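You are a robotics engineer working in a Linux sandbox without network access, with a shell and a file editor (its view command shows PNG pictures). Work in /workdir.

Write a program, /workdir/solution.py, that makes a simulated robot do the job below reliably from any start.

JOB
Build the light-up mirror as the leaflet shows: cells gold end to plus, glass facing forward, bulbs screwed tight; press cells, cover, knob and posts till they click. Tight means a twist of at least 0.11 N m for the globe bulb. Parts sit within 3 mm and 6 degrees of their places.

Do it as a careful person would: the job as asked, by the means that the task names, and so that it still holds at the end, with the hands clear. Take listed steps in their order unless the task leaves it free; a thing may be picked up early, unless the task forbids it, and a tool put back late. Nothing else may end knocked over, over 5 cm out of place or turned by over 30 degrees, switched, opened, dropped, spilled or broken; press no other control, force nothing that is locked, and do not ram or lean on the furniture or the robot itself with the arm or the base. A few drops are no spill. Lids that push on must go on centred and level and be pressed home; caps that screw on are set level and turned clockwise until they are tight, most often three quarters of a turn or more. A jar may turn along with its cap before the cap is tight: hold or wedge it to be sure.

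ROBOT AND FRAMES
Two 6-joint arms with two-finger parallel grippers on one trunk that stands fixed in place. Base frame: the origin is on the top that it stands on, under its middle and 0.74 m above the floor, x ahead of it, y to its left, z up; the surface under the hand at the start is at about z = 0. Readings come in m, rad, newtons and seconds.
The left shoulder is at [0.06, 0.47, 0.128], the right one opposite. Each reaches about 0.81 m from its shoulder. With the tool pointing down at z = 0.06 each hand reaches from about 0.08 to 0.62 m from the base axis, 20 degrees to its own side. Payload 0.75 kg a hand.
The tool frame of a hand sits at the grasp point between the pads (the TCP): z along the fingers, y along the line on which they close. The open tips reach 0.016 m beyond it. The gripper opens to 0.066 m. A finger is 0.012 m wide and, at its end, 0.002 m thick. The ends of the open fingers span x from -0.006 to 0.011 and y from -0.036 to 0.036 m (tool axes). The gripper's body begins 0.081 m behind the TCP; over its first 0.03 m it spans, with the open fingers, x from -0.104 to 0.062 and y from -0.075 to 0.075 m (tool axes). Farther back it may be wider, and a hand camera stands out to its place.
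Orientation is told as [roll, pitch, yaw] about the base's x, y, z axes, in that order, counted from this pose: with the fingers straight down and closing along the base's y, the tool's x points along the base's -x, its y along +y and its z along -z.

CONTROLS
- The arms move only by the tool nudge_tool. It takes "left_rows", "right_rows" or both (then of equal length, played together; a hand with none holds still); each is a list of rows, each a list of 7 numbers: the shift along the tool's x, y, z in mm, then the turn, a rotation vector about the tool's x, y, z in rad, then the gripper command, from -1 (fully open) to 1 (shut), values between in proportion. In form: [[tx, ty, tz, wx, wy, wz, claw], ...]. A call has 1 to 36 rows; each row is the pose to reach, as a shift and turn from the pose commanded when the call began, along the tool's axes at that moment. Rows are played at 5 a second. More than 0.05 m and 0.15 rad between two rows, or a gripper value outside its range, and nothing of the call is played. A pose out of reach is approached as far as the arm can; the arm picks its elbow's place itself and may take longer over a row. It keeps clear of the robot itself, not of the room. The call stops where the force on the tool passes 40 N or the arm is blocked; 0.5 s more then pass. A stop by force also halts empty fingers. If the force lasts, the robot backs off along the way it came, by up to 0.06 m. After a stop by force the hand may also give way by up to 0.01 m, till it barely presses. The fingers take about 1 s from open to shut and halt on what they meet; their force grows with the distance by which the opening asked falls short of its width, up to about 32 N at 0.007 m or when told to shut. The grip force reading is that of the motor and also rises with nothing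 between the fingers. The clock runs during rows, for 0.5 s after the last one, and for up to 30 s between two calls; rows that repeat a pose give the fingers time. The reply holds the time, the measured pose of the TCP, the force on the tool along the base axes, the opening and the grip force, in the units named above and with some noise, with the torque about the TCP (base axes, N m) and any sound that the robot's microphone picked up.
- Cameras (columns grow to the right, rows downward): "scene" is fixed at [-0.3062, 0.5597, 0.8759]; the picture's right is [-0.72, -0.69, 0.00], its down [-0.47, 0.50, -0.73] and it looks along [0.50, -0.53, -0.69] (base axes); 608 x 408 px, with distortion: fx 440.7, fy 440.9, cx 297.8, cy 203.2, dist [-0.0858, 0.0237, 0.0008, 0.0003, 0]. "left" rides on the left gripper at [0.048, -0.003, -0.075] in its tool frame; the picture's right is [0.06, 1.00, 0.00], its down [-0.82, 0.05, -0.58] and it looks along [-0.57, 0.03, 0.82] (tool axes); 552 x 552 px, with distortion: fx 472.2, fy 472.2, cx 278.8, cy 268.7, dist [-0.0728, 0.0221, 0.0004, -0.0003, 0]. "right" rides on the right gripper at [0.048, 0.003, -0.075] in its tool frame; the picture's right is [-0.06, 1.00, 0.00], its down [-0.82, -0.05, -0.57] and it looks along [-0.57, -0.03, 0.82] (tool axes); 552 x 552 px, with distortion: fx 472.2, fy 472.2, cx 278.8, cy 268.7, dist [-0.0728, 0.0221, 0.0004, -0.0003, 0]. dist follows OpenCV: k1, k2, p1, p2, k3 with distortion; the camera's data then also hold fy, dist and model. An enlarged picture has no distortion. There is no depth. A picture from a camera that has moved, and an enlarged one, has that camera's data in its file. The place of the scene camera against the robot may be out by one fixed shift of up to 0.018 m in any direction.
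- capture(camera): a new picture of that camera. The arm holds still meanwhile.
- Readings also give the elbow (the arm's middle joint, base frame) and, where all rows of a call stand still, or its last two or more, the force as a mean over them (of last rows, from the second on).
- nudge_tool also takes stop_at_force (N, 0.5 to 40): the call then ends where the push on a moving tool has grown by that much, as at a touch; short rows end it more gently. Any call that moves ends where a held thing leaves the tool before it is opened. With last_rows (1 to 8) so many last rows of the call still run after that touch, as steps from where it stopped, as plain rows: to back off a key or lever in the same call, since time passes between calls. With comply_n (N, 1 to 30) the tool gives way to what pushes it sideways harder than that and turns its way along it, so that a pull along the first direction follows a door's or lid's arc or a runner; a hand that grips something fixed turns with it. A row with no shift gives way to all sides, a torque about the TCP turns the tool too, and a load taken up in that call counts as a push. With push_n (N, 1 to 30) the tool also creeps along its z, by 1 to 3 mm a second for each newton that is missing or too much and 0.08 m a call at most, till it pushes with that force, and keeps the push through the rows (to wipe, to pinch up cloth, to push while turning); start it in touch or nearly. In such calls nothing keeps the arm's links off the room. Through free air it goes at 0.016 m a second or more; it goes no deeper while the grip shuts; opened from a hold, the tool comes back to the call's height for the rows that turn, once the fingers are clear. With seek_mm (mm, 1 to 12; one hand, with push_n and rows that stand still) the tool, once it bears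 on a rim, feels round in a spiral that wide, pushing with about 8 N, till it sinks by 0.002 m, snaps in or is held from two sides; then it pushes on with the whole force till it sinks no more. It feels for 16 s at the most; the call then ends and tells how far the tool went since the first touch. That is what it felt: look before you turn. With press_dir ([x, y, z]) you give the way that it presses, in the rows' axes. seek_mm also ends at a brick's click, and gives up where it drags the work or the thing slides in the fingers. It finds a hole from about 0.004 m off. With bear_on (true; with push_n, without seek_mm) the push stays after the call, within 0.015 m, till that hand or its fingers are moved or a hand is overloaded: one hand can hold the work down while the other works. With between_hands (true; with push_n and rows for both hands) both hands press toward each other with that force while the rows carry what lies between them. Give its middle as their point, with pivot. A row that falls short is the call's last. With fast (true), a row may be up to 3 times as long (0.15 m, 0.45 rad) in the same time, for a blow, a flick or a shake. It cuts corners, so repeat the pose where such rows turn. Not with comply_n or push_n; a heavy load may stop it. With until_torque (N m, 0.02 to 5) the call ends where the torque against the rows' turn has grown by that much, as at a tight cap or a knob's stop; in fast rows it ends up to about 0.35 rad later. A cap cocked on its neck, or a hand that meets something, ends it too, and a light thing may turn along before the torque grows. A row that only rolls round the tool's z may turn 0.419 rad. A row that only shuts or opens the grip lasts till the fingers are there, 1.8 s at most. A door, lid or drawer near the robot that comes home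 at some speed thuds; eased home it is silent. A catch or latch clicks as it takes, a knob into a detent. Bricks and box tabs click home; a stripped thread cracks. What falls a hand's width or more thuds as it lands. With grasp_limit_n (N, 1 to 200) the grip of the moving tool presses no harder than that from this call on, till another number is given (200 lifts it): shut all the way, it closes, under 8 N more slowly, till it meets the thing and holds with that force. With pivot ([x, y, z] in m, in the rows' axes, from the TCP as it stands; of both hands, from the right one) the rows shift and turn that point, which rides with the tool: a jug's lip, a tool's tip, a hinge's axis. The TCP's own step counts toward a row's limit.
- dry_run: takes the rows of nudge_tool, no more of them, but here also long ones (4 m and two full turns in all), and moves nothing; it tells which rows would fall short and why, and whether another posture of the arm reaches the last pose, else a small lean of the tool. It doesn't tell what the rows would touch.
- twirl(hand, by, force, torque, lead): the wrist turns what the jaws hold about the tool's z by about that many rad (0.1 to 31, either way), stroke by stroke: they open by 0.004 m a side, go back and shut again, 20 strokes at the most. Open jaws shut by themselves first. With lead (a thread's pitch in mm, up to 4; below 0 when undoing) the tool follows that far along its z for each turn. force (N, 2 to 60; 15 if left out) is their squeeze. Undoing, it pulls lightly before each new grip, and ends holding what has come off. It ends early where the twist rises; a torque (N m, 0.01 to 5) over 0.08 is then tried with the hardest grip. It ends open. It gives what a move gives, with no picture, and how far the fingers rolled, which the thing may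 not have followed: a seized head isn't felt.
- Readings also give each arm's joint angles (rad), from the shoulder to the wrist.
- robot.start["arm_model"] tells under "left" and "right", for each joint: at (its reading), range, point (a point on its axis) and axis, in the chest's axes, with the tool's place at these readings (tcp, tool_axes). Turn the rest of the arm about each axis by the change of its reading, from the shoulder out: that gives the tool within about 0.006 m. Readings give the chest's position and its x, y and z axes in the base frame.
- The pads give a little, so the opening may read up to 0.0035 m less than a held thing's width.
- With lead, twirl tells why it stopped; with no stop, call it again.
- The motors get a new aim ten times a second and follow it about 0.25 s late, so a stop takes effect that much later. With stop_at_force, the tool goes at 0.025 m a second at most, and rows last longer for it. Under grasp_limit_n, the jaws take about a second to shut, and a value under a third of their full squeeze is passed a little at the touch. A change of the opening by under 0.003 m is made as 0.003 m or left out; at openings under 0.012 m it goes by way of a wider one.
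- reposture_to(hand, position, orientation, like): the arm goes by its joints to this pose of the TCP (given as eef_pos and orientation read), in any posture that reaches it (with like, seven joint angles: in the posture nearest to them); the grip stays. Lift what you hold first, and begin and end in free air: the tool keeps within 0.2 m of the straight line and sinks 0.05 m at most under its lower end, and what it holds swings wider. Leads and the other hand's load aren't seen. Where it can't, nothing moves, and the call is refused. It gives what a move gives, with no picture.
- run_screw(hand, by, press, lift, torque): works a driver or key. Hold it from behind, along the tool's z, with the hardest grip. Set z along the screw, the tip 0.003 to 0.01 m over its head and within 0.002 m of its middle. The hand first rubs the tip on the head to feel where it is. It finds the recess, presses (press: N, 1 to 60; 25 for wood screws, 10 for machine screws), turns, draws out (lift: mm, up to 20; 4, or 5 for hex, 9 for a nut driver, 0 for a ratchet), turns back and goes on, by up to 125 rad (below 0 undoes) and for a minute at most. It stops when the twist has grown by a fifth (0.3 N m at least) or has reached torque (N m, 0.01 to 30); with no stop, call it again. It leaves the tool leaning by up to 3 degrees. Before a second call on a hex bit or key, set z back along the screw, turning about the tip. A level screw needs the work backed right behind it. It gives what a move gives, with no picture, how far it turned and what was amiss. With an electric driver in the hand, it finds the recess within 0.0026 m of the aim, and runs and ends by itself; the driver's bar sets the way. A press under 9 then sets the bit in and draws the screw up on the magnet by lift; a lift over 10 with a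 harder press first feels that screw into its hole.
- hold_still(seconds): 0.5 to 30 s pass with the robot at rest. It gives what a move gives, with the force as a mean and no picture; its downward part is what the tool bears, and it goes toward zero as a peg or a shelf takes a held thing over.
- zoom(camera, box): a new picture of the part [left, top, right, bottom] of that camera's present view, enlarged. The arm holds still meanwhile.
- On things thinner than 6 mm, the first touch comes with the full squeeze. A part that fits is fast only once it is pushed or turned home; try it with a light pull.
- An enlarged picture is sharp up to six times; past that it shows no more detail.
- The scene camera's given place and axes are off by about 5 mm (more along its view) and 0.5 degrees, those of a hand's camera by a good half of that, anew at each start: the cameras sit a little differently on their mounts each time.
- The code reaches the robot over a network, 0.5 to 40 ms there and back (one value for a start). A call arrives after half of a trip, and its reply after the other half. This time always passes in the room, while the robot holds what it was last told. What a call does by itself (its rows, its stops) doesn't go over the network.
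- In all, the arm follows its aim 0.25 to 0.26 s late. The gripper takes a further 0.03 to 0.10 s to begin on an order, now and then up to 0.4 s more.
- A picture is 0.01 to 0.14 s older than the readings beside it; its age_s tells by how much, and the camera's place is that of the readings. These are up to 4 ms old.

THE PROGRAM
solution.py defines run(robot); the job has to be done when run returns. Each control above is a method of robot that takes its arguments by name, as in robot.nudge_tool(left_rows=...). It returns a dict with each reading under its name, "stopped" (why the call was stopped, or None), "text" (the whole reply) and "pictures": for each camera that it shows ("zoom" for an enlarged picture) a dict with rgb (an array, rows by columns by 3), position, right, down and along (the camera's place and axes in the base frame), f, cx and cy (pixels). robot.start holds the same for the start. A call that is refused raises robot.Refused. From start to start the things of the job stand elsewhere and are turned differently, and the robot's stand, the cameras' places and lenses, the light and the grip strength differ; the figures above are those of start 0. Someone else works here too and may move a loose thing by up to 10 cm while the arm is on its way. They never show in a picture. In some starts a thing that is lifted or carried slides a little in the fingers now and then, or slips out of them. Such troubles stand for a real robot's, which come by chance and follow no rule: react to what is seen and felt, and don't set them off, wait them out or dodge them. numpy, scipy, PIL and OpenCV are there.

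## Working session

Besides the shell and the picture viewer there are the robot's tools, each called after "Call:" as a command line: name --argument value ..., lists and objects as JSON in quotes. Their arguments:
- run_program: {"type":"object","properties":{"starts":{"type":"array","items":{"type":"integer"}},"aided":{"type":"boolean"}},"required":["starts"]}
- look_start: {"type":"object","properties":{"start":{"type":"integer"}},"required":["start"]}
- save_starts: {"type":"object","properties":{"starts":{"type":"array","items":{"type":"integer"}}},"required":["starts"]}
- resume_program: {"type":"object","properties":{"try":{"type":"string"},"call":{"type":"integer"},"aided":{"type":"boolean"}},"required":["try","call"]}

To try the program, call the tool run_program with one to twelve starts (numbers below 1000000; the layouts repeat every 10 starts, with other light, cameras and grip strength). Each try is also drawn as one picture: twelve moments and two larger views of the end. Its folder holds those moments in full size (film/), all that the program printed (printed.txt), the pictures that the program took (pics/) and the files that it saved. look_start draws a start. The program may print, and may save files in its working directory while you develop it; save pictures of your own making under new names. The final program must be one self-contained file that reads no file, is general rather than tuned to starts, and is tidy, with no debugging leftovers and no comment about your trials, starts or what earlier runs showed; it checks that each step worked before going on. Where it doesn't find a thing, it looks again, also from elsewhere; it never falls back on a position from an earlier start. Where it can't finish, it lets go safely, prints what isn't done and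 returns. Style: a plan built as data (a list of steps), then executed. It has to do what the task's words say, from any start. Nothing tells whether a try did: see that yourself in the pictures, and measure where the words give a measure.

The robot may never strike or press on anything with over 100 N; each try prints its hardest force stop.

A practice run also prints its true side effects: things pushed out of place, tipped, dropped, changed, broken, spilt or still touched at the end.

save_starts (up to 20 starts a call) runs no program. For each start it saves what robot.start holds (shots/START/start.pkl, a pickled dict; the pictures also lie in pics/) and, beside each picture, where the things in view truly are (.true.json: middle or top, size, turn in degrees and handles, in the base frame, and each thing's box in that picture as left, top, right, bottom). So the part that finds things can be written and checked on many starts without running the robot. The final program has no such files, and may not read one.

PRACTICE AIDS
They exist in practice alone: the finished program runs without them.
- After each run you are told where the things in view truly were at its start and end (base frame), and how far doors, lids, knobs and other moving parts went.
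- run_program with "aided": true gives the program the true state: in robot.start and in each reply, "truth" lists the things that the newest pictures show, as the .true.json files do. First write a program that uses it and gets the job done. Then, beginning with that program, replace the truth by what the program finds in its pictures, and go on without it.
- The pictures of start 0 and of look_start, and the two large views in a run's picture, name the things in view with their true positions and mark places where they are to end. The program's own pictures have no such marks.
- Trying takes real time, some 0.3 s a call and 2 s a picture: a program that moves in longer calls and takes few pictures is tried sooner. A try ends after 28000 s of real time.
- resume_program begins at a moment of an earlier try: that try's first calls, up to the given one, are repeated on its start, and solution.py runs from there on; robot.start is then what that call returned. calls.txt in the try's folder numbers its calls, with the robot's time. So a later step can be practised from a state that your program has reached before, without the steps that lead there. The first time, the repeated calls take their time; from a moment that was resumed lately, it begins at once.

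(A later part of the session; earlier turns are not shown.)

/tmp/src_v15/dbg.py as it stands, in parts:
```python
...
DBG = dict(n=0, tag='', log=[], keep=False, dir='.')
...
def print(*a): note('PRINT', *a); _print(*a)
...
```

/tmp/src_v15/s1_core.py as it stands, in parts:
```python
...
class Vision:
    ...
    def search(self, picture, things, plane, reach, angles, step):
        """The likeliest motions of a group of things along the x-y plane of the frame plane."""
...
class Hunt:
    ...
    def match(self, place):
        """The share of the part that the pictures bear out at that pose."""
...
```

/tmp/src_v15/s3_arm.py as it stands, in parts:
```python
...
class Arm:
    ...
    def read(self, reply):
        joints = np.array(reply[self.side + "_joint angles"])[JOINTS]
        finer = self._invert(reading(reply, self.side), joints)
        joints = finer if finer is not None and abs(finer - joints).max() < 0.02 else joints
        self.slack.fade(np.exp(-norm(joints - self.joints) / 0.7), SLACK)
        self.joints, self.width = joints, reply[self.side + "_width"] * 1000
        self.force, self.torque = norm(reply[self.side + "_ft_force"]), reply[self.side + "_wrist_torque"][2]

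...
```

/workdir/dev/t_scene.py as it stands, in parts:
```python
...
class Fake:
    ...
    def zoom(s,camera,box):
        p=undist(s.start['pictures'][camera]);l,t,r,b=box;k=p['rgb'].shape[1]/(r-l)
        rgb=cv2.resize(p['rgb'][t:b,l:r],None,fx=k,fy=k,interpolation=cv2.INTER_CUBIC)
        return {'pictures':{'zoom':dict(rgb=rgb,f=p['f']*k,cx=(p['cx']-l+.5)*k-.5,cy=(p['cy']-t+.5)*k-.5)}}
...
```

View /workdir/m1.png

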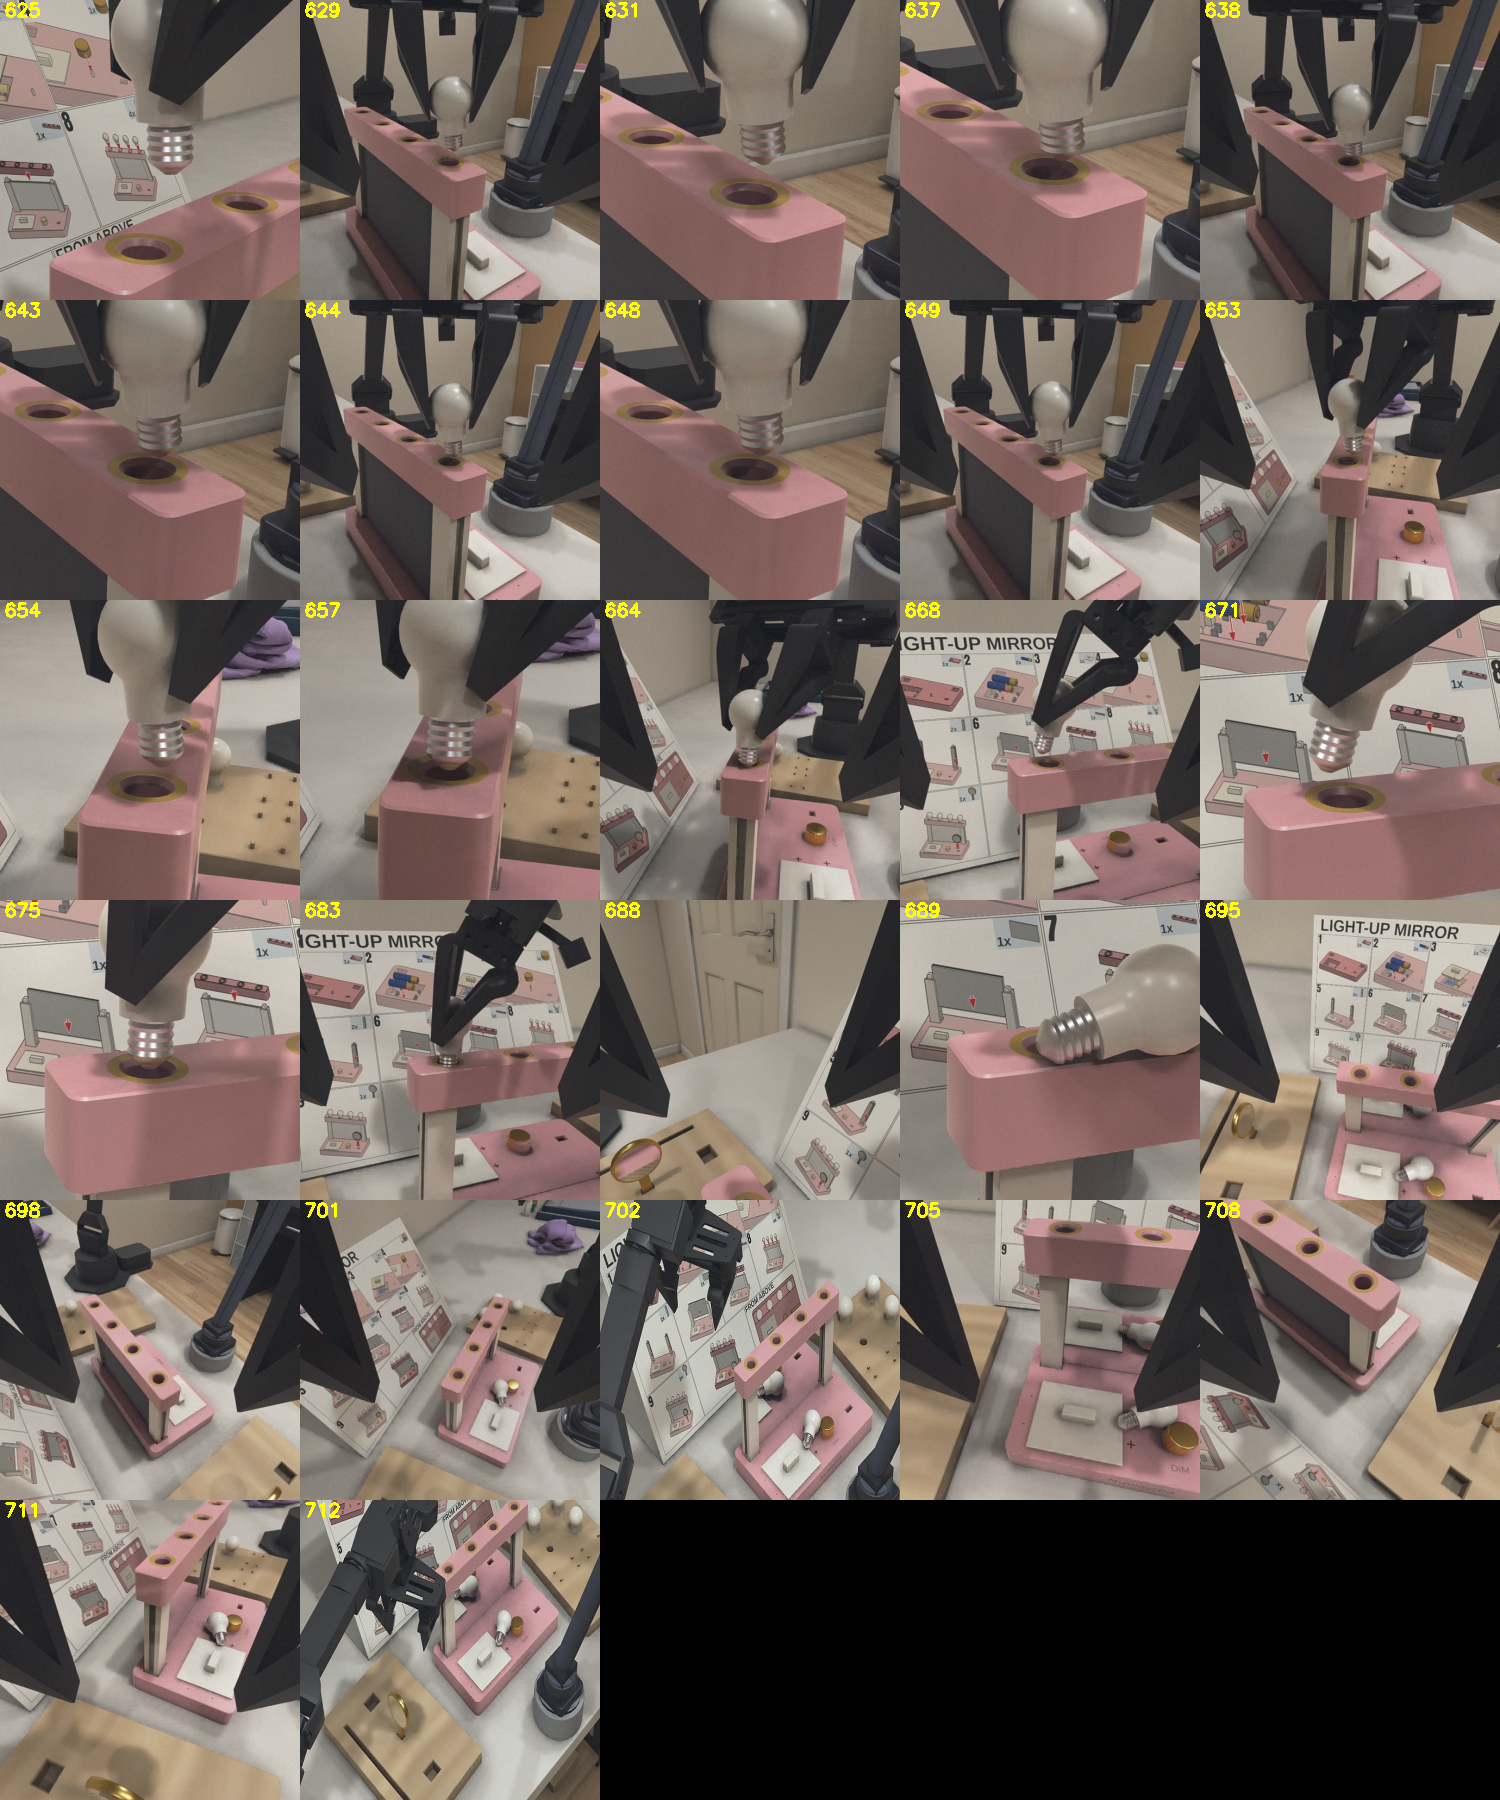

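```bash
cd /workdir; cat src/only.py; cat src/dbg.py | head -80; cat dev/txt.sh; cat build.sh
```

```text
def only(robot): return range(2)
DBG["keep"] = True
TRIES = 2


import pickle, time, os, traceback
np.set_printoptions(precision=2, suppress=True, linewidth=170)
DBG = dict(n=0, tag='', log=[], keep=False, dir='.')
def overlay(vision, picture, sights=None):
    im = picture.rgb[..., ::-1].copy()
    for t in ([t for t in vision.things if t.known] + [t for t in (sights or {}) if t not in vision.things]):
        m = vision.visible(picture, t, t.pose)[0]
        if m.sum() < 2: continue
        px = vision.trace(picture, t, t.pose, m)[1].round().astype(int)
        im[px[:, 1], px[:, 0]] = (0, 255, 0) if sights is None or sights[t].good else (0, 0, 255)
    return im if picture.camera.name == 'scene' else im[::-1, ::-1].copy()
def said(sights): return ' '.join(f'{t.name[:6]}:{s.length:.0f}/{s.edges:.2f}/{s.colour:.2f}' + ('' if s.good else '!') for t, s in sights.items() if s.length > 0)
def record(vision, picture, sights, what=''):
    DBG['n'] += 1; n = DBG['n']
    ok, jpg = cv2.imencode('.jpg', overlay(vision, picture, sights), [1, 90])
    cam = picture.camera
    DBG['log'].append(dict(n=n, tag=DBG['tag'], what=what, cam=cam.name, over=jpg, raw=cv2.imencode('.png', picture.rgb)[1] if DBG['keep'] else cv2.imencode('.jpg', picture.rgb, [1, 93])[1],
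        f=picture.focal, c=picture.centre, pose=cam.pose, text=said(sights or {}),
        things=[(t.name, t.pose, sights[t].good if sights else None, getattr(t.parent, 'name', getattr(t.parent, 'side', None))) for t in vision.things if t.known],
        arms=[(a.pose, a.width, a.joints) for a in vision.arms], truth=DBG.get('last', {}).get('truth'), call=vision.cell.robot.n))
    note(f'  #{n} {cam.name[0]} {what}', said(sights or {}))
_fit, _acq = Vision.fit, Vision.acquire
def fit_(self, picture, things=None, start=None, widest=14):
    s = _fit(self, picture, things, start, widest)
    if not DBG.get('in'): record(self, picture, s)
    return s
def acq_(self, picture, things, *a, **k):
    DBG['in'] = True; t = time.time()
    r = _acq(self, picture, things, *a, **k); DBG['in'] = False
    if r or not k.get('bar', a[5] if len(a) > 5 else 0): record(self, picture, defaultdict(Sight, {t: self.judge(picture, t) for t in things if t.known}), f'acquire {things[0].name} {r:.2f} {time.time()-t:.0f}s')
    return r
Vision.fit, Vision.acquire = fit_, acq_
_cal = Cell.calibrate
def cal_(self, arm):
    DBG['in'] = True; _cal(self, arm); DBG['in'] = False
Cell.calibrate = cal_
def calsum():
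    c = sorted(DBG.pop('cal'), key=lambda r: -r[0]); best = c[0]
    other = next((r for r in c if norm(r[1] - best[1]) > 1.5), c[-1])
    return f"{best[0]:.2f} {best[1].round(1)} x{sum(norm(r[1] - best[1]) < 0.7 for r in c)} next {other[0]:.2f} {other[1].round(1)}"
def show(m): return np.r_[m[:3, 3], rotation_vector(m) / DEG].round(1)
TXT = []
def dump():
    pickle.dump(DBG.get('calls'), open(DBG['dir'] + '/calls.pkl', 'wb'))
    pickle.dump(DBG['log'], open(DBG['dir'] + '/log.pkl', 'wb')); open(DBG['dir'] + '/dbg.txt', 'w').write('\n'.join(TXT) + '\n')
_call = Cell.call
def call_(self, control, **k):
    r = _call(self, control, **k)
    if control != 'zoom': DBG['reply'] = r
    for a in self.arms:
        if a.side + '_rows' in k and a.command is not None:
            row = k[a.side + '_rows'][-1]; _, piv, ax = a._chain(a.joints); m = a._chain(a.joints)[0]
            J = np.c_[np.cross(ax, m[:3, 3] - piv) / 1000, ax]
            DBG.setdefault('calls', []).append(dict(n=self.robot.n, tag=DBG['tag'], side=a.side, cmd=a._invert(a.command @ pose(row[:3], row[3:6]), a.joints), q=a.joints, aim=a.aim, rows=len(k[a.side + '_rows']),
                tau=J @ np.r_[r[a.side + '_ft_force'], r[a.side + '_wrist_torque']], F=r[a.side + '_ft_force'], J=J))
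    odd = {a: b for a, b in r.items() if not any(w in a for w in ('eef', 'orient', 'force', 'torque', 'width', 'joint', 'elbow', 'chest', 'clock', 'text', 'pictures', 'truth', 'arm_model', 'allow', 'so far', 'stopped in')) and b}
    if control == 'zoom': odd = {a: b for a, b in odd.items() if a == 'heard'}
    if odd: note('   !', self.robot.n, control, {a: b for a, b in odd.items() if not a.startswith('stop') or a == 'stopped'})
    return r
Cell.call = call_
_print = print
def note(*a):
    if len(a) == 1 and a[0] is None: return
    s = ' '.join(str(np.round(x, 2)) if isinstance(x, float) else str(x) for x in a); TXT.append(s.replace('array', ''))
    if DBG.get('echo'): _print(TXT[-1])
def print(*a): note('PRINT', *a); _print(*a)
class Counter:
    def __init__(self, robot, start, n): self.robot, self.start, self.n, self.Refused = robot, start, n, robot.Refused
    def __getattr__(self, name):
        def f(**k):
            self.n += 1
            DBG['last'] = getattr(self.robot, name)(**k)
            return DBG['last']
        return f
ARMKEYS = 'joints aim lag trend command drag opening adrift width'.split()
def save_state(cell, k):
    nodes = cell.things + cell.arms + [cell.table]
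    st = {a: b for a, b in cell.robot.start.items() if a != 'pictures'}
#!/bin/sh
# txt.sh RUN [from-pattern] : dbg text without picture lines
f=$(ls -d /workdir/runs/$1* | head -1)/dbg.txt
sed -n "/${2:-==}/,\$p" $f | grep -v '^  #' | grep -v '^  File\|^    [ a-zA-Z~^]\|^Traceback' | sed 's/  */ /g' | cut -c1-${3:-150}
#!/bin/sh
# build.sh            -> final solution.py ; build.sh a.py b.py -> with dev files appended
cd /workdir
if [ $# -eq 0 ]; then cat src/s[0-9]_*.py | grep -v '^ *note(' > solution.py; else cat src/s[0-9]_*.py "$@" > solution.py; fi
```

```bash
cd /workdir; sed -n '80,200p' src/dbg.py; cat > /tmp/only9.py <<'EOF'

def only(robot): return range(9)
DBG["keep"] = True
TRIES = 2
EOF
```

```text
    st = {a: b for a, b in cell.robot.start.items() if a != 'pictures'}
    st['pictures'] = {n: {**p, 'rgb': p['rgb'].shape} if not isinstance(p['rgb'], tuple) else p for n, p in cell.robot.start['pictures'].items()}
    DBG.setdefault('states', {})[k] = dict(call=cell.robot.n, start=st, mean=cell.belief.mean.copy(), cov=cell.belief.cov.astype(np.float64).copy(),
        things=[(t.link.anchor.copy(), t.known, nodes.index(t.parent) if t.parent else None) for t in cell.things],
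        arms=[{a: np.copy(getattr(arm, a)) if isinstance(getattr(arm, a), np.ndarray) else getattr(arm, a) for a in ARMKEYS} for arm in cell.arms],
        backdrop=[(p, s.corners) for p, s in cell.backdrop], casts=[np.median(c.casts, 0) for c in (cell.scene, *(a.camera for a in cell.arms))])
    pickle.dump(DBG['states'], open(DBG['dir'] + '/states.pkl', 'wb'))
def restore(cell, S):
    nodes = cell.things + cell.arms + [cell.table]
    cell.belief.mean, cell.belief.cov = S['mean'], S['cov']
    for t, (a, k, p) in zip(cell.things, S['things']): t.link.anchor, t.known, t.parent = a, k, (None if p is None else nodes[p])
    for arm, d in zip(cell.arms, S['arms']): arm.__dict__.update(d)
    cell.backdrop = [(p, Solid(c)) for p, c in S['backdrop']]
    for c, v in zip((cell.scene, *(a.camera for a in cell.arms)), S.get('casts', ())): c.casts = [v]
STATE = None
def only(robot): return range(17)
_attempt, _bearings, _assign, _run = Fitting.attempt, get_bearings, assign, run
def attempt_(self):
    cell, k = self.cell, DBG['fittings'].index(self)
    if not self.tries: save_state(cell, k)
    DBG['tag'] = f"{k}{self.part.name}"; note('==', k, self.part.name, self.action, 'call', cell.robot.n, DBG.get('reply', {}).get('clock'))
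    _attempt(self)
    if self.done: save_state(cell, k + 1)
    dump()
Fitting.attempt = attempt_
def assign(cell):
    DBG['fittings'] = fs = _assign(cell)
    for k, f in enumerate(fs): f.finished = bool(STATE and k < STATE['k'])
    return [f for k, f in enumerate(fs) if k in only(cell.robot) and not f.finished]
def get_bearings(cell):
    DBG['cell'] = cell
    if STATE: restore(cell, STATE)
    else: _bearings(cell); note([show(h.pose) for h in cell.holders])
def run(robot):
    t = time.time(); start, n = robot.start, 0
    if STATE:
        start, n = dict(STATE['start']), STATE['call']
        start['pictures'] = {a: {**p, 'rgb': np.zeros(p['rgb'], np.uint8)} for a, p in start['pictures'].items()}
    try: _run(Counter(robot, start, n))
    except Exception as e: TXT.append(traceback.format_exc()); _print('EXC', DBG['tag'], repr(e))
    _print('real', int(time.time() - t), 'pics', DBG['n']); dump()
def tell(job, w):
    arm = job.arm; r = DBG['reply']
    return f"{w} j6 {arm.joints[5]:.2f} T {r[arm.side + '_wrist_torque'][2]} w {arm.width:.1f} {arm.pose[:3, 3] - (job.part.pose @ job.grasp)[:3, 3]}"
def keep_hunt(hunt, place):
    H = DBG.setdefault('hunts', [])
    H.append(dict(tag=DBG['tag'], name=hunt.part.name, pose=place, truth=DBG.get('last', {}).get('truth'), holders=[h.pose for h in hunt.cell.holders], nests=[h.pose @ p for h, p in hunt.cell.nests[hunt.part.name]], views=DBG.pop('views')))
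    pickle.dump(H, open(DBG['dir'] + '/hunts.pkl', 'wb')); return len(H) - 1
_add = Hunt.add
def add_(self, picture):
    _add(self, picture); p, bodies, blots = self.views[-1]
    DBG.setdefault('views', []).append(dict(jpg=cv2.imencode('.jpg', p.rgb, [1, 96])[1], f=p.focal, cx=p.centre[0], cy=p.centre[1], pose=p.camera.pose, cast=p.cast, truth=DBG.get('last', {}).get('truth'), blots=blots.astype(np.float32),
        bodies=[(m, [(s.corners.astype(np.float32), s.openings) for s in solids]) for m, solids in bodies]))
Hunt.add = add_
```

```bash
cd /workdir; sh build.sh src/dbg.py /tmp/only9.py
```

```text
(no output)
```

Call:
run_program --starts '[147]'

```text
start 147: the program ran to its end; ended at 1306 s after 692 calls; force stops 0; side effects: none; picture: runs/048_start147/film.png
truly, at the start (base frame, m): mirror panel middle [0.17, 0.326, 0.066], turned 4.0 degrees; bulb rail middle [0.18, 0.202, 0.04], turned 4.0 degrees; round magnifier middle [0.175, 0.264, 0.055], turned 4.0 degrees; blue cell middle [0.165, -0.209, 0.031], turned -96.0 degrees; blue cell middle [0.156, -0.295, 0.031], turned -96.0 degrees; battery cover middle [0.09, -0.21, 0.033], turned -96.0 degrees; dimmer knob middle [0.081, -0.299, 0.031], turned -96.0 degrees; grooved post middle [0.09, 0.257, 0.084], turned -86.0 degrees; grooved post middle [0.26, 0.27, 0.084], turned -86.0 degrees; globe bulb middle [0.223, -0.218, 0.035], turned -96.0 degrees; globe bulb middle [0.215, -0.298, 0.035], turned -96.0 degrees; globe bulb middle [0.283, -0.225, 0.035], turned -96.0 degrees; globe bulb middle [0.274, -0.304, 0.035], turned -96.0 degrees; bulb holder middle [0.174, -0.254, 0.014], turned -96.0 degrees; frame holder middle [0.175, 0.264, 0.012], turned -86.0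 degrees
truly, at the end (base frame, m): mirror panel middle [0.221, 0.001, 0.09], turned -90.0 degrees; bulb rail middle [0.22, 0.002, 0.166], turned -90.0 degrees; round magnifier middle [0.174, 0.265, 0.055], turned 4.0 degrees; battery cover middle [0.15, 0.064, 0.035], turned -90.0 degrees; dimmer knob middle [0.145, -0.028, 0.039], turned -95.0 degrees; grooved post middle [0.22, 0.102, 0.084], turned -90.0 degrees; grooved post middle [0.221, -0.098, 0.084], turned -90.0 degrees; globe bulb middle [0.219, 0.095, 0.202], turned -91.0 degrees; globe bulb middle [0.213, -0.3, 0.035], turned -96.0 degrees; globe bulb middle [0.281, -0.226, 0.035], turned -96.0 degrees; globe bulb middle [0.273, -0.306, 0.035], turned -96.0 degrees; frame holder middle [0.174, 0.265, 0.012], turned -86.0 degrees; bulb holder middle [0.173, -0.255, 0.014], turned -96.0 degrees; mirror leaflet middle [0.443, 0.014, 0.133], turned -88.0 degrees
knob: it is not where it was
the mirror is built
real 1364 pics 164
```

```bash
cd /workdir; cp /tmp/final_v15.py solution.py; grep -n "learnt" runs/048_start147/dbg.txt | cut -c1-260; sed -n '/== 7/,$p' runs/048_start147/dbg.txt | cut -c1-200
```

```text
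11:learnt left [0.86 0.86 0.88 0.87 0.9  1.  ] [-0.19  0.01 -0.45 -1.13  2.31 -0.87] [ 0.78 -0.83  0.41 -0.    0.01 -0.01] [ 1.87  1.3  -2.82 -0.18  0.18  0.18] cast [-0.02 -0.02] [-0.05 -0.05]
19:learnt right [0.94 0.88 0.88 0.89 1.   0.97] [-0.48  1.02 -0.72  2.66  0.51  1.94] [ 0.72 -1.23 -1.06  0.   -0.01  0.  ] [ 1.36  5.18 -2.89  0.08 -0.43 -0.02] cast [-0.01 -0.01] [-0.05 -0.05]
== 7 rail set call 578 1090.7
grasp left 1/0 2.35 50 [  0.   -2.5  22.  127.3 127.3   0. ] [ 45.    0.  150.2   0.    0.    0. ]
  #135 l  plinth:304/0.98/1.00 frame :497/0.94/1.00 rail:1796/1.00/1.00 magnif:375/0.86/1.00
   steady [-0.31  0.1   0.79] [-0.4  -2.98  0.43  2.36  0.78 -0.26]
  #136 l  plinth:160/1.00/1.00 frame :514/0.97/1.00 rail:2131/1.00/1.00 magnif:288/0.91/1.00
fetch miss [-0.43 -0.06  0.83]
at grasp [-0.39  0.26 -1.59]
  #137 l  plinth:63/1.00/1.00 frame :303/1.00/1.00 rail:2562/1.00/1.00 magnif:236/0.99/1.00
held 31.8 [ 0.   0.6 -2.2  0.3 -0.3  0. ]
narrow way 15
  #138 l  plinth:302/0.91/1.00 bulb t:105/0.95/1.00 cover:185/0.98/1.00 knob:333/0.88/0.51 bulb:44/0.93/0.67 bulb:38/0.77/1.00! rail:2552/0.96/0.75
held 31.8 [ 0.1  0.6 -2.2  0.4 -0.5  0. ]
  #139 s  plinth:314/1.00/1.00 bulb t:537/0.97/0.99 knob:44/1.00/1.00 bulb:117/0.97/0.63 bulb:57/0.92/0.54 bulb:113/0.90/1.00 bulb:109/0.84/1.00 post:583/0.93/1.00 post:475/0.95/1.00 mirror:457/0.99/1
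  #140 r  plinth:389/0.91/0.89 frame :328/0.99/0.99 cover:617/0.92/1.00 knob:231/0.92/0.54 post:706/0.95/1.00 post:213/0.88/1.00 rail:1149/0.90/0.97 magnif:395/0.82/0.57
held 31.8 [ 0.3  0.2 -2.1  0.4 -0.8  0.1]
  #141 r  plinth:286/0.94/1.00 frame :474/0.59/0.99 cover:957/0.86/1.00 post:885/0.94/1.00 post:492/0.97/1.00 rail:1944/0.99/1.00 magnif:920/0.92/0.36
  #142 r  rail:3176/0.97/0.89 magnif:667/0.89/0.36
  #143 r  plinth:192/1.00/1.00 bulb t:94/0.97/1.00 frame :317/0.71/1.00 post:486/1.00/1.00 post:405/0.93/1.00 mirror:577/0.67/1.00 rail:1106/0.67/1.00
held 31.8 [ 0.4 -0.2 -1.8  0.1 -0.7  0. ]
  #144 r  mirror:382/0.85/1.00 rail:774/0.90/1.00
  #145 r  mirror:377/0.85/1.00 rail:1063/0.94/1.00
   steady [ 0.19 -1.29  0.45  0.05 -1.29  0.13] [ 0.55  4.2  -7.93  0.06  2.14  1.24]
   steady [ 0.61  1.4  -1.34 -0.06  1.39 -1.47] [-2.17 -6.11 14.75  1.68 -8.73  1.48]
   steady [ 1.17 -0.81  0.16  0.46 -0.81 -0.17] [-1.08  2.95 -4.87  0.02  0.25  2.51]
   steady [-0.71 -1.02  2.45 -1.43 -1.03  1.71] [ 2.07  0.31 -7.49  1.44  3.83  5.7 ]
   steady [-0.21  0.59 -0.09  0.65  0.59  0.59] [ 1.08 -0.01 -0.73 -4.13  2.95 -3.55]
  #146 r  post:199/1.00/1.00 mirror:388/1.00/1.00 rail:722/0.87/1.00
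  #147 r  mirror:371/1.00/1.00 rail:983/0.91/1.00
hover [-0.26  0.43 14.85  0.84  0.44 15.19] 
  down [-0.11  0.07  8.34  1.08  0.07  8.69] 0.1 []
  down [-0.33  0.54  2.06  0.54  0.54  2.81] 0.03 []
  down [-0.52  0.74  0.92  0.39  0.74  0.87] 1.48 []
  down [-0.48  0.74  1.26  0.45  0.74  0.23] 2.82 []
  #148 r  plinth:196/0.98/1.00 bulb t:106/0.88/1.00 frame :304/0.71/1.00 post:486/0.99/1.00 post:389/0.94/1.00 rail:1026/0.78/1.00
held 31.8 [ 0.3 -0.2 -2.  -0.4 -0.5  0. ]
lowered [-0.16  0.89  0.15 -0.72  0.89  0.62]
  #149 l  plinth:493/0.94/0.92 bulb t:633/0.96/0.99 cover:290/1.00/1.00 knob:323/0.79/0.52 bulb:113/0.96/0.79 bulb:91/0.88/1.00 rail:2094/0.95/0.98
  #150 r  post:378/1.00/1.00 rail:632/0.87/1.00
  #151 r  rail:854/0.79/1.00
left [-0.7  0.6  0.3  0.1 -0.1  0.1]
== 8 bulb set call 638 1197.2
grasp right 26/26 4.07 51 [  1.    1.8  42.  -78.2 135.5  18.1] [ 0.  93.  23.5  0.   0.   0. ]
  #152 r  plinth:575/0.63/1.00 bulb t:472/1.00/1.00 bulb:205/1.00/0.89 bulb:271/0.96/1.00 post:445/0.97/1.00
   steady [-0.79 -1.26 -0.64] [-3.56 -2.27  3.1  11.04  2.3  -8.96]
   steady [0.18 0.15 0.88] [ 2.32 -1.15 -2.44 -7.28  3.8   7.61]
  #153 r  plinth:153/1.00/1.00 bulb t:477/1.00/1.00 bulb:377/0.98/0.81 bulb:162/0.95/1.00
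fetch miss [0.06 0.13 0.53]
at grasp [-0.44 -0.19 -0.97]
  #154 r  plinth:107/0.94/1.00 bulb t:266/1.00/1.00 bulb:504/0.96/1.00 bulb:99/0.95/1.00
held 29.1 [-0.4 -1.2 -0.8 -0.6 -0.1 -0.2]
  #155 r  bulb:504/0.97/1.00 rail:652/0.97/1.00 magnif:660/0.88/0.96
held 29.1 [-0.3 -1.2 -0.8 -0.6 -0.1 -0.2]
  #156 s  plinth:354/0.99/1.00 bulb t:229/0.92/0.95 cover:65/1.00/1.00 knob:221/0.88/0.38 bulb:99/0.90/1.00 bulb:90/0.88/1.00 post:368/0.90/1.00 post:441/0.99/1.00 rail:1483/0.98/1.00
  #157 l  plinth:584/0.80/0.69 bulb t:149/1.00/1.00 cover:531/0.83/1.00 bulb:231/0.85/0.94 post:332/0.73/1.00 post:767/0.95/1.00 rail:1491/0.89/1.00
held 29.1 [-0.3 -1.  -0.7 -0.4 -0.1 -0.2]
  #158 l  bulb:399/0.90/1.00 rail:2081/0.95/1.00
  #159 l  plinth:297/0.92/1.00 bulb t:75/1.00/1.00 cover:80/0.96/1.00 knob:286/0.93/0.40 bulb:201/0.94/0.85 post:296/0.94/1.00 post:744/0.99/1.00 rail:1486/0.78/1.00
held 29.1 [-0.3 -1.  -0.8 -0.3 -0.2 -0.2]
  #160 l  bulb:417/0.97/1.00 rail:2197/0.79/1.00
   steady [-1.24 -0.19 -0.36] [ 1.84 -1.31  2.95  0.18 -0.1   0.37]
   steady [ 0.2   0.95 -1.94] [-1.06  7.22 -6.88  3.13  2.37 -3.12]
   steady [-1.04  0.06 -0.06] [ 1.3  -1.04  1.83  1.17 -0.65 -2.1 ]
   steady [0.27 0.3  0.62] [-0.02  2.51 -6.34 -0.88  3.68  1.92]
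  #161 l  bulb:410/0.98/1.00 rail:2240/0.79/1.00
hover [ 0.59  0.02 11.33] 
  down [ 0.72 -0.27  3.24] -0.62 []
  down [ 0.46 -0.24 -0.08] -0.17 []
  #162 l  plinth:302/0.92/1.00 bulb t:94/0.96/1.00 cover:97/1.00/1.00 knob:288/0.94/0.40 bulb:183/0.91/0.89 post:309/0.95/1.00 post:764/0.96/1.00 rail:1376/0.81/1.00
held 29.1 [-0.3 -0.9 -1.1 -0.1 -0.3 -0.2]
lowered [-0.    0.12  0.08]
  #163 r  frame :209/0.95/1.00 bulb:374/0.99/0.94 rail:114/0.95/1.00 magnif:691/0.91/0.99
  #164 l  bulb:560/0.98/1.00 post:147/1.00/1.00 rail:2182/0.80/1.00
left [ 0.1 -0.2 -0.  -0.2 -0.4 -0. ]
PRINT the mirror is built
```

```bash
cd /workdir; awk '{print substr($0,1,170)}' runs/047_start147/calls.txt | sed -n '596,640p' | tr '\n' ';'; python - <<'EOF'
import sys,glob,cv2,numpy as np,re
run='047_start147'
fs=[f for _,f in sorted([(int(re.search(r'pics/(\d+)_',f).group(1)),f) for f in glob.glob(f'runs/{run}/pics/*zoom.png')])]
calls=[int(l.split()[0]) for l in open(f'runs/{run}/calls.txt') if l.split()[3]=='zoom']
want=[c for c in calls if 603<=c<=625]+[657,664,675,683]
ims=[]
for n,f in zip(calls,fs):
    if n in want:
        im=cv2.imread(f); im=im[::-1,::-1] if im.shape[0]==im.shape[1] else im
        if n in (664,683):
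            h=im.shape[0]; im=im[int(h*.25):int(h*.7),int(h*.27):int(h*.72)]
        im=cv2.resize(im,(400,400),interpolation=cv2.INTER_CUBIC).copy(); cv2.putText(im,str(n),(4,16),0,0.6,(0,255,255),2); ims.append(im)
while len(ims)%4: ims.append(ims[0]*0)
cv2.imwrite('m1.png',np.vstack([np.hstack(ims[i:i+4]) for i in range(0,len(ims),4)]))
EOF
```

```text
596 1113.0 s hold_still;597 1113.1 s zoom;598 1114.8 s hold_still;599 1114.8 s zoom;600 1116.1 s hold_still;601 1116.2 s zoom;602 1123.5 s nudge_tool;603 1124.5 s nudge_tool;604 1130.2 s nudge_tool;605 1131.3 s hold_still;606 1131.3 s zoom;607 1133.2 s nudge_tool;608 1136.7 s nudge_tool;609 1137.8 s hold_still;610 1137.8 s zoom;611 1141.0 s nudge_tool;612 1142.3 s nudge_tool;613 1143.3 s nudge_tool;614 1145.2 s nudge_tool;615 1146.3 s hold_still;616 1146.3 s zoom;617 1153.6 s nudge_tool;618 1154.6 s hold_still;619 1154.6 s zoom;620 1155.2 s zoom;621 1160.8 s nudge_tool;622 1161.9 s hold_still;623 1162.9 s hold_still;624 1163.0 s zoom;625 1164.2 s zoom;626 1168.1 s nudge_tool;627 1175.1 s nudge_tool;628 1176.2 s hold_still;629 1176.2 s zoom;630 1179.6 s hold_still;631 1179.7 s zoom;632 1183.5 s nudge_tool;633 1187.1 s nudge_tool;634 1190.7 s nudge_tool;635 1194.2 s nudge_tool;636 1195.2 s hold_still;637 1195.3 s zoom;638 1195.6 s zoom;639 1201.0 s nudge_tool;640 1204.5 s nudge_tool;
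```

View /workdir/m1.png

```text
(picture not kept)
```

```bash
cd /workdir; grep -n "class Sight" -A45 src/s1_core.py; grep -n "def follow_held" -B32 -A40 src/s1_core.py; grep -n "def bulb_shape" -A22 src/s2_kit.py;  grep -n "def rail_shape" -A16 src/s2_kit.py
```

```text
418:class Sight:
419-    """How well a picture bears out a thing's believed pose."""
420-    length: float = 0.0     # pixels of outline in view
421-    edges: float = 0.0      # the share of them that lies on edges
422-    colour: float = 1.0     # the share of its coloured spots that have their colour
423-
424-    @property
425-    def quality(self):
426-        return self.edges * (0.4 + 0.6 * self.colour)
427-
428-    @property
429-    def good(self):
430-        return self.sure or (self.length > 40 and self.edges > 0.42 and self.colour > 0.4)
431-
432-    @property
433-    def sure(self):
434-        return self.length > 40 and self.edges > 0.72
435-
436-    @property
437-    def doubtful(self):
438-        return self.length > 100 and self.edges < 0.6
439-
440-
441-class Vision:
442-    """Takes pictures and corrects the belief by them."""
443-
444-    def __init__(self, cell):
445-        self.cell, self.belief, self.arms, self.things = cell, cell.belief, cell.arms, cell.things
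446-
447-    def snap(self, camera, focus=None, span=None):
448-        """A picture of the whole view, or of about span mm round the point focus."""
449-        low, high = np.zeros(2), camera.size
450-        if focus is not None:
451-            point = apply(inverse(camera.pose), focus)
452-            share = np.clip(span * camera.focal / max(point[2], 1) / camera.size.min(), 0.2, 1)
453-            middle = point[:2] / max(point[2], 1) * camera.focal + camera.centre
454-            size = np.round(camera.size * share)
455-            low = np.clip(np.round(middle - size / 2), 0, camera.size - size)
456-            high = low + size
457-        self.cell.come_to_rest()
458-        reply = self.cell.call("zoom", camera=camera.name, box=[int(v) for v in (*low, *high)])
459-        return Picture(camera, reply["pictures"]["zoom"])
460-
461-    def _in_view(self, picture, thing, place, point_sets):
462-        """For each set of points of a thing at that place: which are in the picture and not hidden."""
463-        camera = picture.camera.pose
675-        and then whether it has moved in that plane in any way."""
676-        sights = self.fit(picture)
677-        turns = np.zeros(1) if thing.shape.round_about(thing.pose, plane[:3, 2]) else np.arange(-24, 25, 3) * DEG
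678-        for enough, reach, angles, doubt in ((0.85, (0, 24), np.zeros(1), 1), (0.68, 20, turns, 2.5)):
679-            old, undo = sights[thing], self.remember(thing)
680-            if old.length < 40 or old.edges > enough:
681-                break
682-            self.acquire(picture, [thing], plane, reach, angles, 2, doubt * SLIDE, max(0.5, old.quality + 0.08))
683-            new = self.judge(picture, thing)
684-            if new.quality > 0.5 and new.length * (new.edges - 0.3) > 1.2 * old.length * (old.edges - 0.3):
685-                sights[thing] = new
686-            else:
687-                undo()
688-        return sights
689-
690-    def _slip(self, picture, thing, axes, step, counts):
691-        """Tries a thing at these counts of a small step (shift and turn, in axes) from where it is believed, going
692-        only by the edges that a step moves. Gives the best pose, and by how much it is more than clearly better."""
693-        tallies = [(-1e6, 0, 0, None)]
694-        for count in counts:
695-            place = axes @ pose(count * step[:3], count * step[3:]) @ inverse(axes) @ thing.pose
696-            if (outline := self.visible(picture, thing, place)[0]).sum() >= 8:
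697-                points, pixels, normals, lengths = self.trace(picture, thing, place, outline)
698-                moved = abs(self._gradient(picture, points, normals) @ adjoint(axes) @ step)
699-                telling = lengths * (moved * norm(points - picture.camera.pose[:3, 3], axis=1) > 0.35 * picture.focal)
700-                offsets, strengths = picture.edges(pixels, normals, 4)
701-                hits = ((abs(offsets) < np.maximum(1.3, 0.65 * moved)[:, None]) & (strengths > 0)).any(1)
702-                tallies.append((telling @ (hits - 0.5), telling.sum(), count, place))
703-        score, length, _, place = max(tallies, key=first)
704-        nearby = max(tally[0] for tally in tallies if abs(tally[2]) < 3)
705-        return min(score - 0.1 * length, score - nearby - 0.15 * length - 10), place
706-
707:    def follow_held(self, picture, thing, pads):
708-        """Fits a picture of a thing that may have slid, sagged or swung between the pads."""
709-        sights = self.follow(picture, thing, pads)
710-        slips = [self._slip(picture, thing, pose(), np.r_[-Z, 0 * Z], range(-1, 36))]
711-        if not sights[thing].sure:
712-            radius = int(norm(apply(inverse(pads) @ thing.pose, thing.shape.corners())[:, :2], axis=1).max())
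713-            slips.append(self._slip(picture, thing, pads, np.r_[0 * Z, Z / radius], range(-radius // 2, radius // 2)))
714-        gain, place = max(slips, key=first)
715-        if gain > 0:
716-            note("slip", gain, show(inverse(pads) @ place @ inverse(thing.pose) @ pads))
717-            thing.hang(thing.parent, place, 2 * SLIDE, pads)
718-            sights = self.fit(picture)
719-        return sights
720-
721-
722-class Hunt:
723-    """The search, in several pictures at once, for a part that may lie in any way."""
724-
725-    def __init__(self, cell, part):
726-        self.cell, self.vision, self.part, self.chance = cell, cell.vision, part, cell.chance
727-        self.colours, self.views, self.maps = list(part.shape.spots), [], []
728-        self.points = part.shape.outline(AFAR)[0][::3]
729-
730-    @property
731-    def nests(self):
732-        """The places made for the part, but for those in which another of its kind sits."""
733-        others = [t.pose for t in self.cell.things if t.name == self.part.name and t is not self.part]
734-        nests = [host.pose @ place for host, place in self.cell.nests[self.part.name]]
735-        return [nest for nest in nests if all(norm((nest - other)[:3, 3]) > 12 for other in others)]
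736-
737-    def add(self, picture):
738-        """Keeps a picture, with its camera's pose, the bodies in it and the edges that other things explain."""
739-        things = [t for t in self.cell.things if t.known and t is not self.part]
740-        bodies = [(t.pose, t.shape.solids) for t in things]
741-        bodies += [body for arm in self.cell.arms for body in arm.bodies(picture.camera)]
742-        blots = [self.vision.trace(picture, t, t.pose, self.vision.visible(picture, t, t.pose)[0])[1] for t in things]
743-        picture.camera = SimpleNamespace(pose=picture.camera.pose)
744-        self.views = self.views[-3:] + [(picture, bodies, np.vstack(blots))]
745-
746-    def _prepare(self, spot, slack):
747-        """Makes the maps that allow for a miss of slack mm at spot."""
118:def bulb_shape(radius=16.4, neck=9.95, collar=15.4, screw=6.6, inset=0.25):
119-    s = Shape(1.2, ((74, 0, 0), (40, 0, 0)), Z)
120-    s.ball((0, 0, 40.5), radius)
121-    s.cylinder((0, 0, collar + 1), (0, 0, 22), neck)
122-    s.solids.append(Solid(np.vstack([circle(Z * z, r, Z, 16)[0] for z, r in ((22, neck), (30, 12.6))])))
123-    s.ring((0, 0, collar), neck - inset)
124-    s.cylinder((0, 0, 4), (0, 0, collar), screw)
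125-    s.paint("white", (-7, 0, 7), (-7, 0, 7), 40.5 + radius)
126-    return s
127-
128-
129-def magnifier_shape(centre=70.2, radius=27.3, half=4.2, glass=24.7, stem_x=2.8, stem_y=5.9):
130-    s = Shape(1.5, ((0, 90, 0), (0, -90, 0)))
131-    s.cylinder((-half, 0, centre), (half, 0, centre), radius)
132-    for x in (half, -half):
133-        s.ring((x * 0.9, 0, centre), radius - 0.2, X)
134-    s.ring((-half, 0, centre), glass, X)
135-    s.block((-stem_x, -stem_y, 0), (stem_x, stem_y, centre - radius + 1))
136-    for angle in np.arange(16) * 22.5 * DEG:
137-        s.paint("gold", 0, 28.2 * np.cos(angle), centre + 28.2 * np.sin(angle))
138-    s.paint("gold", half + 0.3, (-14, 0, 14), centre + np.array([-14, 0, 14]))
139-    return s
140-
107:def rail_shape(top=30.6, pitch=62, outer=12.4, inner=8.9, half_x=16.05, half_y=122.1, bottom=0.1):
108-    s = Shape(2.0)
109-    slab(s, half_x, half_y, top, 4, bottom=bottom)
110-    for y in pitch * np.array([-1.5, -0.5, 0.5, 1.5]):
111-        s.ring((0, y, top + 0.1), outer)
112-        s.ring((0, y, top + 0.1), inner)
113-    s.paint("pink", (-10, 10), (-114, -62, 0, 62, 114), top + 0.2)
114-    s.paint("pink", (-16.1, 16.1), np.linspace(-105, 105, 8), 15)
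115-    return s
116-
117-
118-def bulb_shape(radius=16.4, neck=9.95, collar=15.4, screw=6.6, inset=0.25):
119-    s = Shape(1.2, ((74, 0, 0), (40, 0, 0)), Z)
120-    s.ball((0, 0, 40.5), radius)
121-    s.cylinder((0, 0, collar + 1), (0, 0, 22), neck)
122-    s.solids.append(Solid(np.vstack([circle(Z * z, r, Z, 16)[0] for z, r in ((22, neck), (30, 12.6))])))
123-    s.ring((0, 0, collar), neck - inset)
```

```bash
cd /workdir; python - <<'EOF'
import glob,re,numpy as np
rows=[]
for f in sorted(glob.glob('runs/0[2-4]*/dbg.txt')):
    if int(f[5:8])<25: continue
    txt=open(f).read()
    for blk in re.split(r'\n(?=== )',txt):
        if not re.match(r'== \d+ bulb set',blk): continue
        L=blk.split('\n'); low=[l for l in L if l.startswith('lowered')]
        if not low: continue
        num=lambda s:[float(x) for x in re.findall(r'-?\d+\.\d*',s)]
        idx=max(i for i,l in enumerate(L) if l.startswith('lowered'))
        downs=[]
        for l in L[:idx][::-1]:
            if l.startswith('hover'): break
            if l.startswith('  down'): downs.append(num(l))
        left=[l for l in L if l.startswith('left [')]
        held=[l for l in L[:idx] if l.startswith('held')]
        pr=[l for l in L if l.startswith('PRINT') and 'built' not in l]
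        rows.append((f[5:-8],len(low),[num(l)[2] for l in low],len(downs),downs[0][3] if downs else None,num(left[0]) if left else None,num(held[-1])[4:] if held else None,pr))
print(len(rows))
h=np.array([r[2][-1] for r in rows]); print(np.percentile(h,[0,5,25,50,75,90,95,98,100]))
print('descents',np.bincount([r[1] for r in rows]),'downs',np.bincount([r[3] for r in rows]))
for r in rows:
    if r[2][-1]>1.3 or r[1]>1 or r[7] or r[3]>3: print(r)
EOF
```

```text
234
[-8.31   -0.34   -0.16   -0.05    0.08    0.254   0.527   2.2334 10.21  ]
descents [  0 232   1   0   0   0   0   0   0   0   1] downs [  0   0 216  13   2   1   0   2]
('026_start44', 1, [-0.24], 2, 0.56, None, [-0.2, 0.4, 0.1], ['PRINT bulb: the right arm cannot reach'])
('026_start48', 2, [5.25, 0.08], 5, 5.26, [0.5, 0.4, 0.1, 1.0, -0.7, -0.2], [-1.4, -1.6, 0.8], [])
('026_start48', 10, [7.29, 9.27, 6.76, 10.0, 8.03, 7.57, 6.04, 5.83, 4.83, 7.41], 3, 9.81, None, [7.6, -10.8, -0.2], ['PRINT bulb: the rail is not where it was'])
('028_start53', 1, [1.58], 2, 0.59, [-0.1, -0.0, -0.0, 0.1, -0.2, -0.0], [0.4, 0.6, 0.3], [])
('029_start36', 1, [-1.25], 2, 0.63, [0.0, 0.0, -0.0, 0.0, 0.0, 0.0], [0.5, -23.7, 0.2], ['PRINT bulb: it did not stay in its seat'])
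('031_start60', 1, [2.23], 2, 0.88, None, [-0.5, -0.1, -0.1], ['PRINT bulb: the rail is not where it was'])
('031_start61', 1, [1.4], 2, 0.34, [-0.2, -0.3, 0.0, -0.1, -0.2, -0.0], [0.1, -0.1, -0.1], [])
('032_start76', 1, [0.93], 7, 5.37, [0.3, -0.4, 0.1, -0.4, 0.4, 0.0], [-1.3, -0.6, -0.2], [])
('032_start79', 1, [2.88], 2, 0.41, [-2.4, 0.4, -0.1, -0.3, -0.1, 0.0], [-0.1, -0.1, 0.0], [])
('033_start70', 1, [0.78], 2, 0.63, [-0.0, 0.0, 0.0, 0.0, 0.0, 0.0], [-0.1, -17.3, 0.2], ['PRINT bulb: it did not stay in its seat'])
('033_start73', 1, [5.84], 4, 9.66, None, [-1.7, -2.3, -1.0], ['PRINT bulb: the right arm cannot reach'])
('033_start73', 1, [0.52], 2, 0.95, [-0.0, 0.0, 0.0, 0.0, 0.0, 0.0], [-0.1, -11.3, -0.9], ['PRINT bulb: it did not stay in its seat'])
('033_start76', 1, [-0.62], 3, 1.13, [0.0, 0.0, 0.0, 0.0, 0.0, 0.0], [0.1, -0.4, -0.0], ['PRINT bulb: it did not stay in its seat'])
('033_start77', 1, [0.43], 7, 7.03, [0.0, -0.0, 0.0, 0.0, 0.0, 0.0], [-0.1, 3.6, 0.7], ['PRINT bulb: it did not stay in its seat'])
('033_start77', 1, [0.23], 2, 0.95, [0.0, -0.0, -0.0, 0.0, 0.0, 0.0], [0.5, -0.4, 0.3], ['PRINT bulb: it did not stay in its seat'])
('036_start71', 1, [2.24], 2, -0.79, [-0.2, 0.1, 0.2, 0.2, 0.0, 0.0], [0.6, 20.6, 0.0], [])
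('036_start85', 1, [10.21], 4, 14.63, None, [-0.1, -22.0, 1.0], ['PRINT bulb: it is not where it was'])
```

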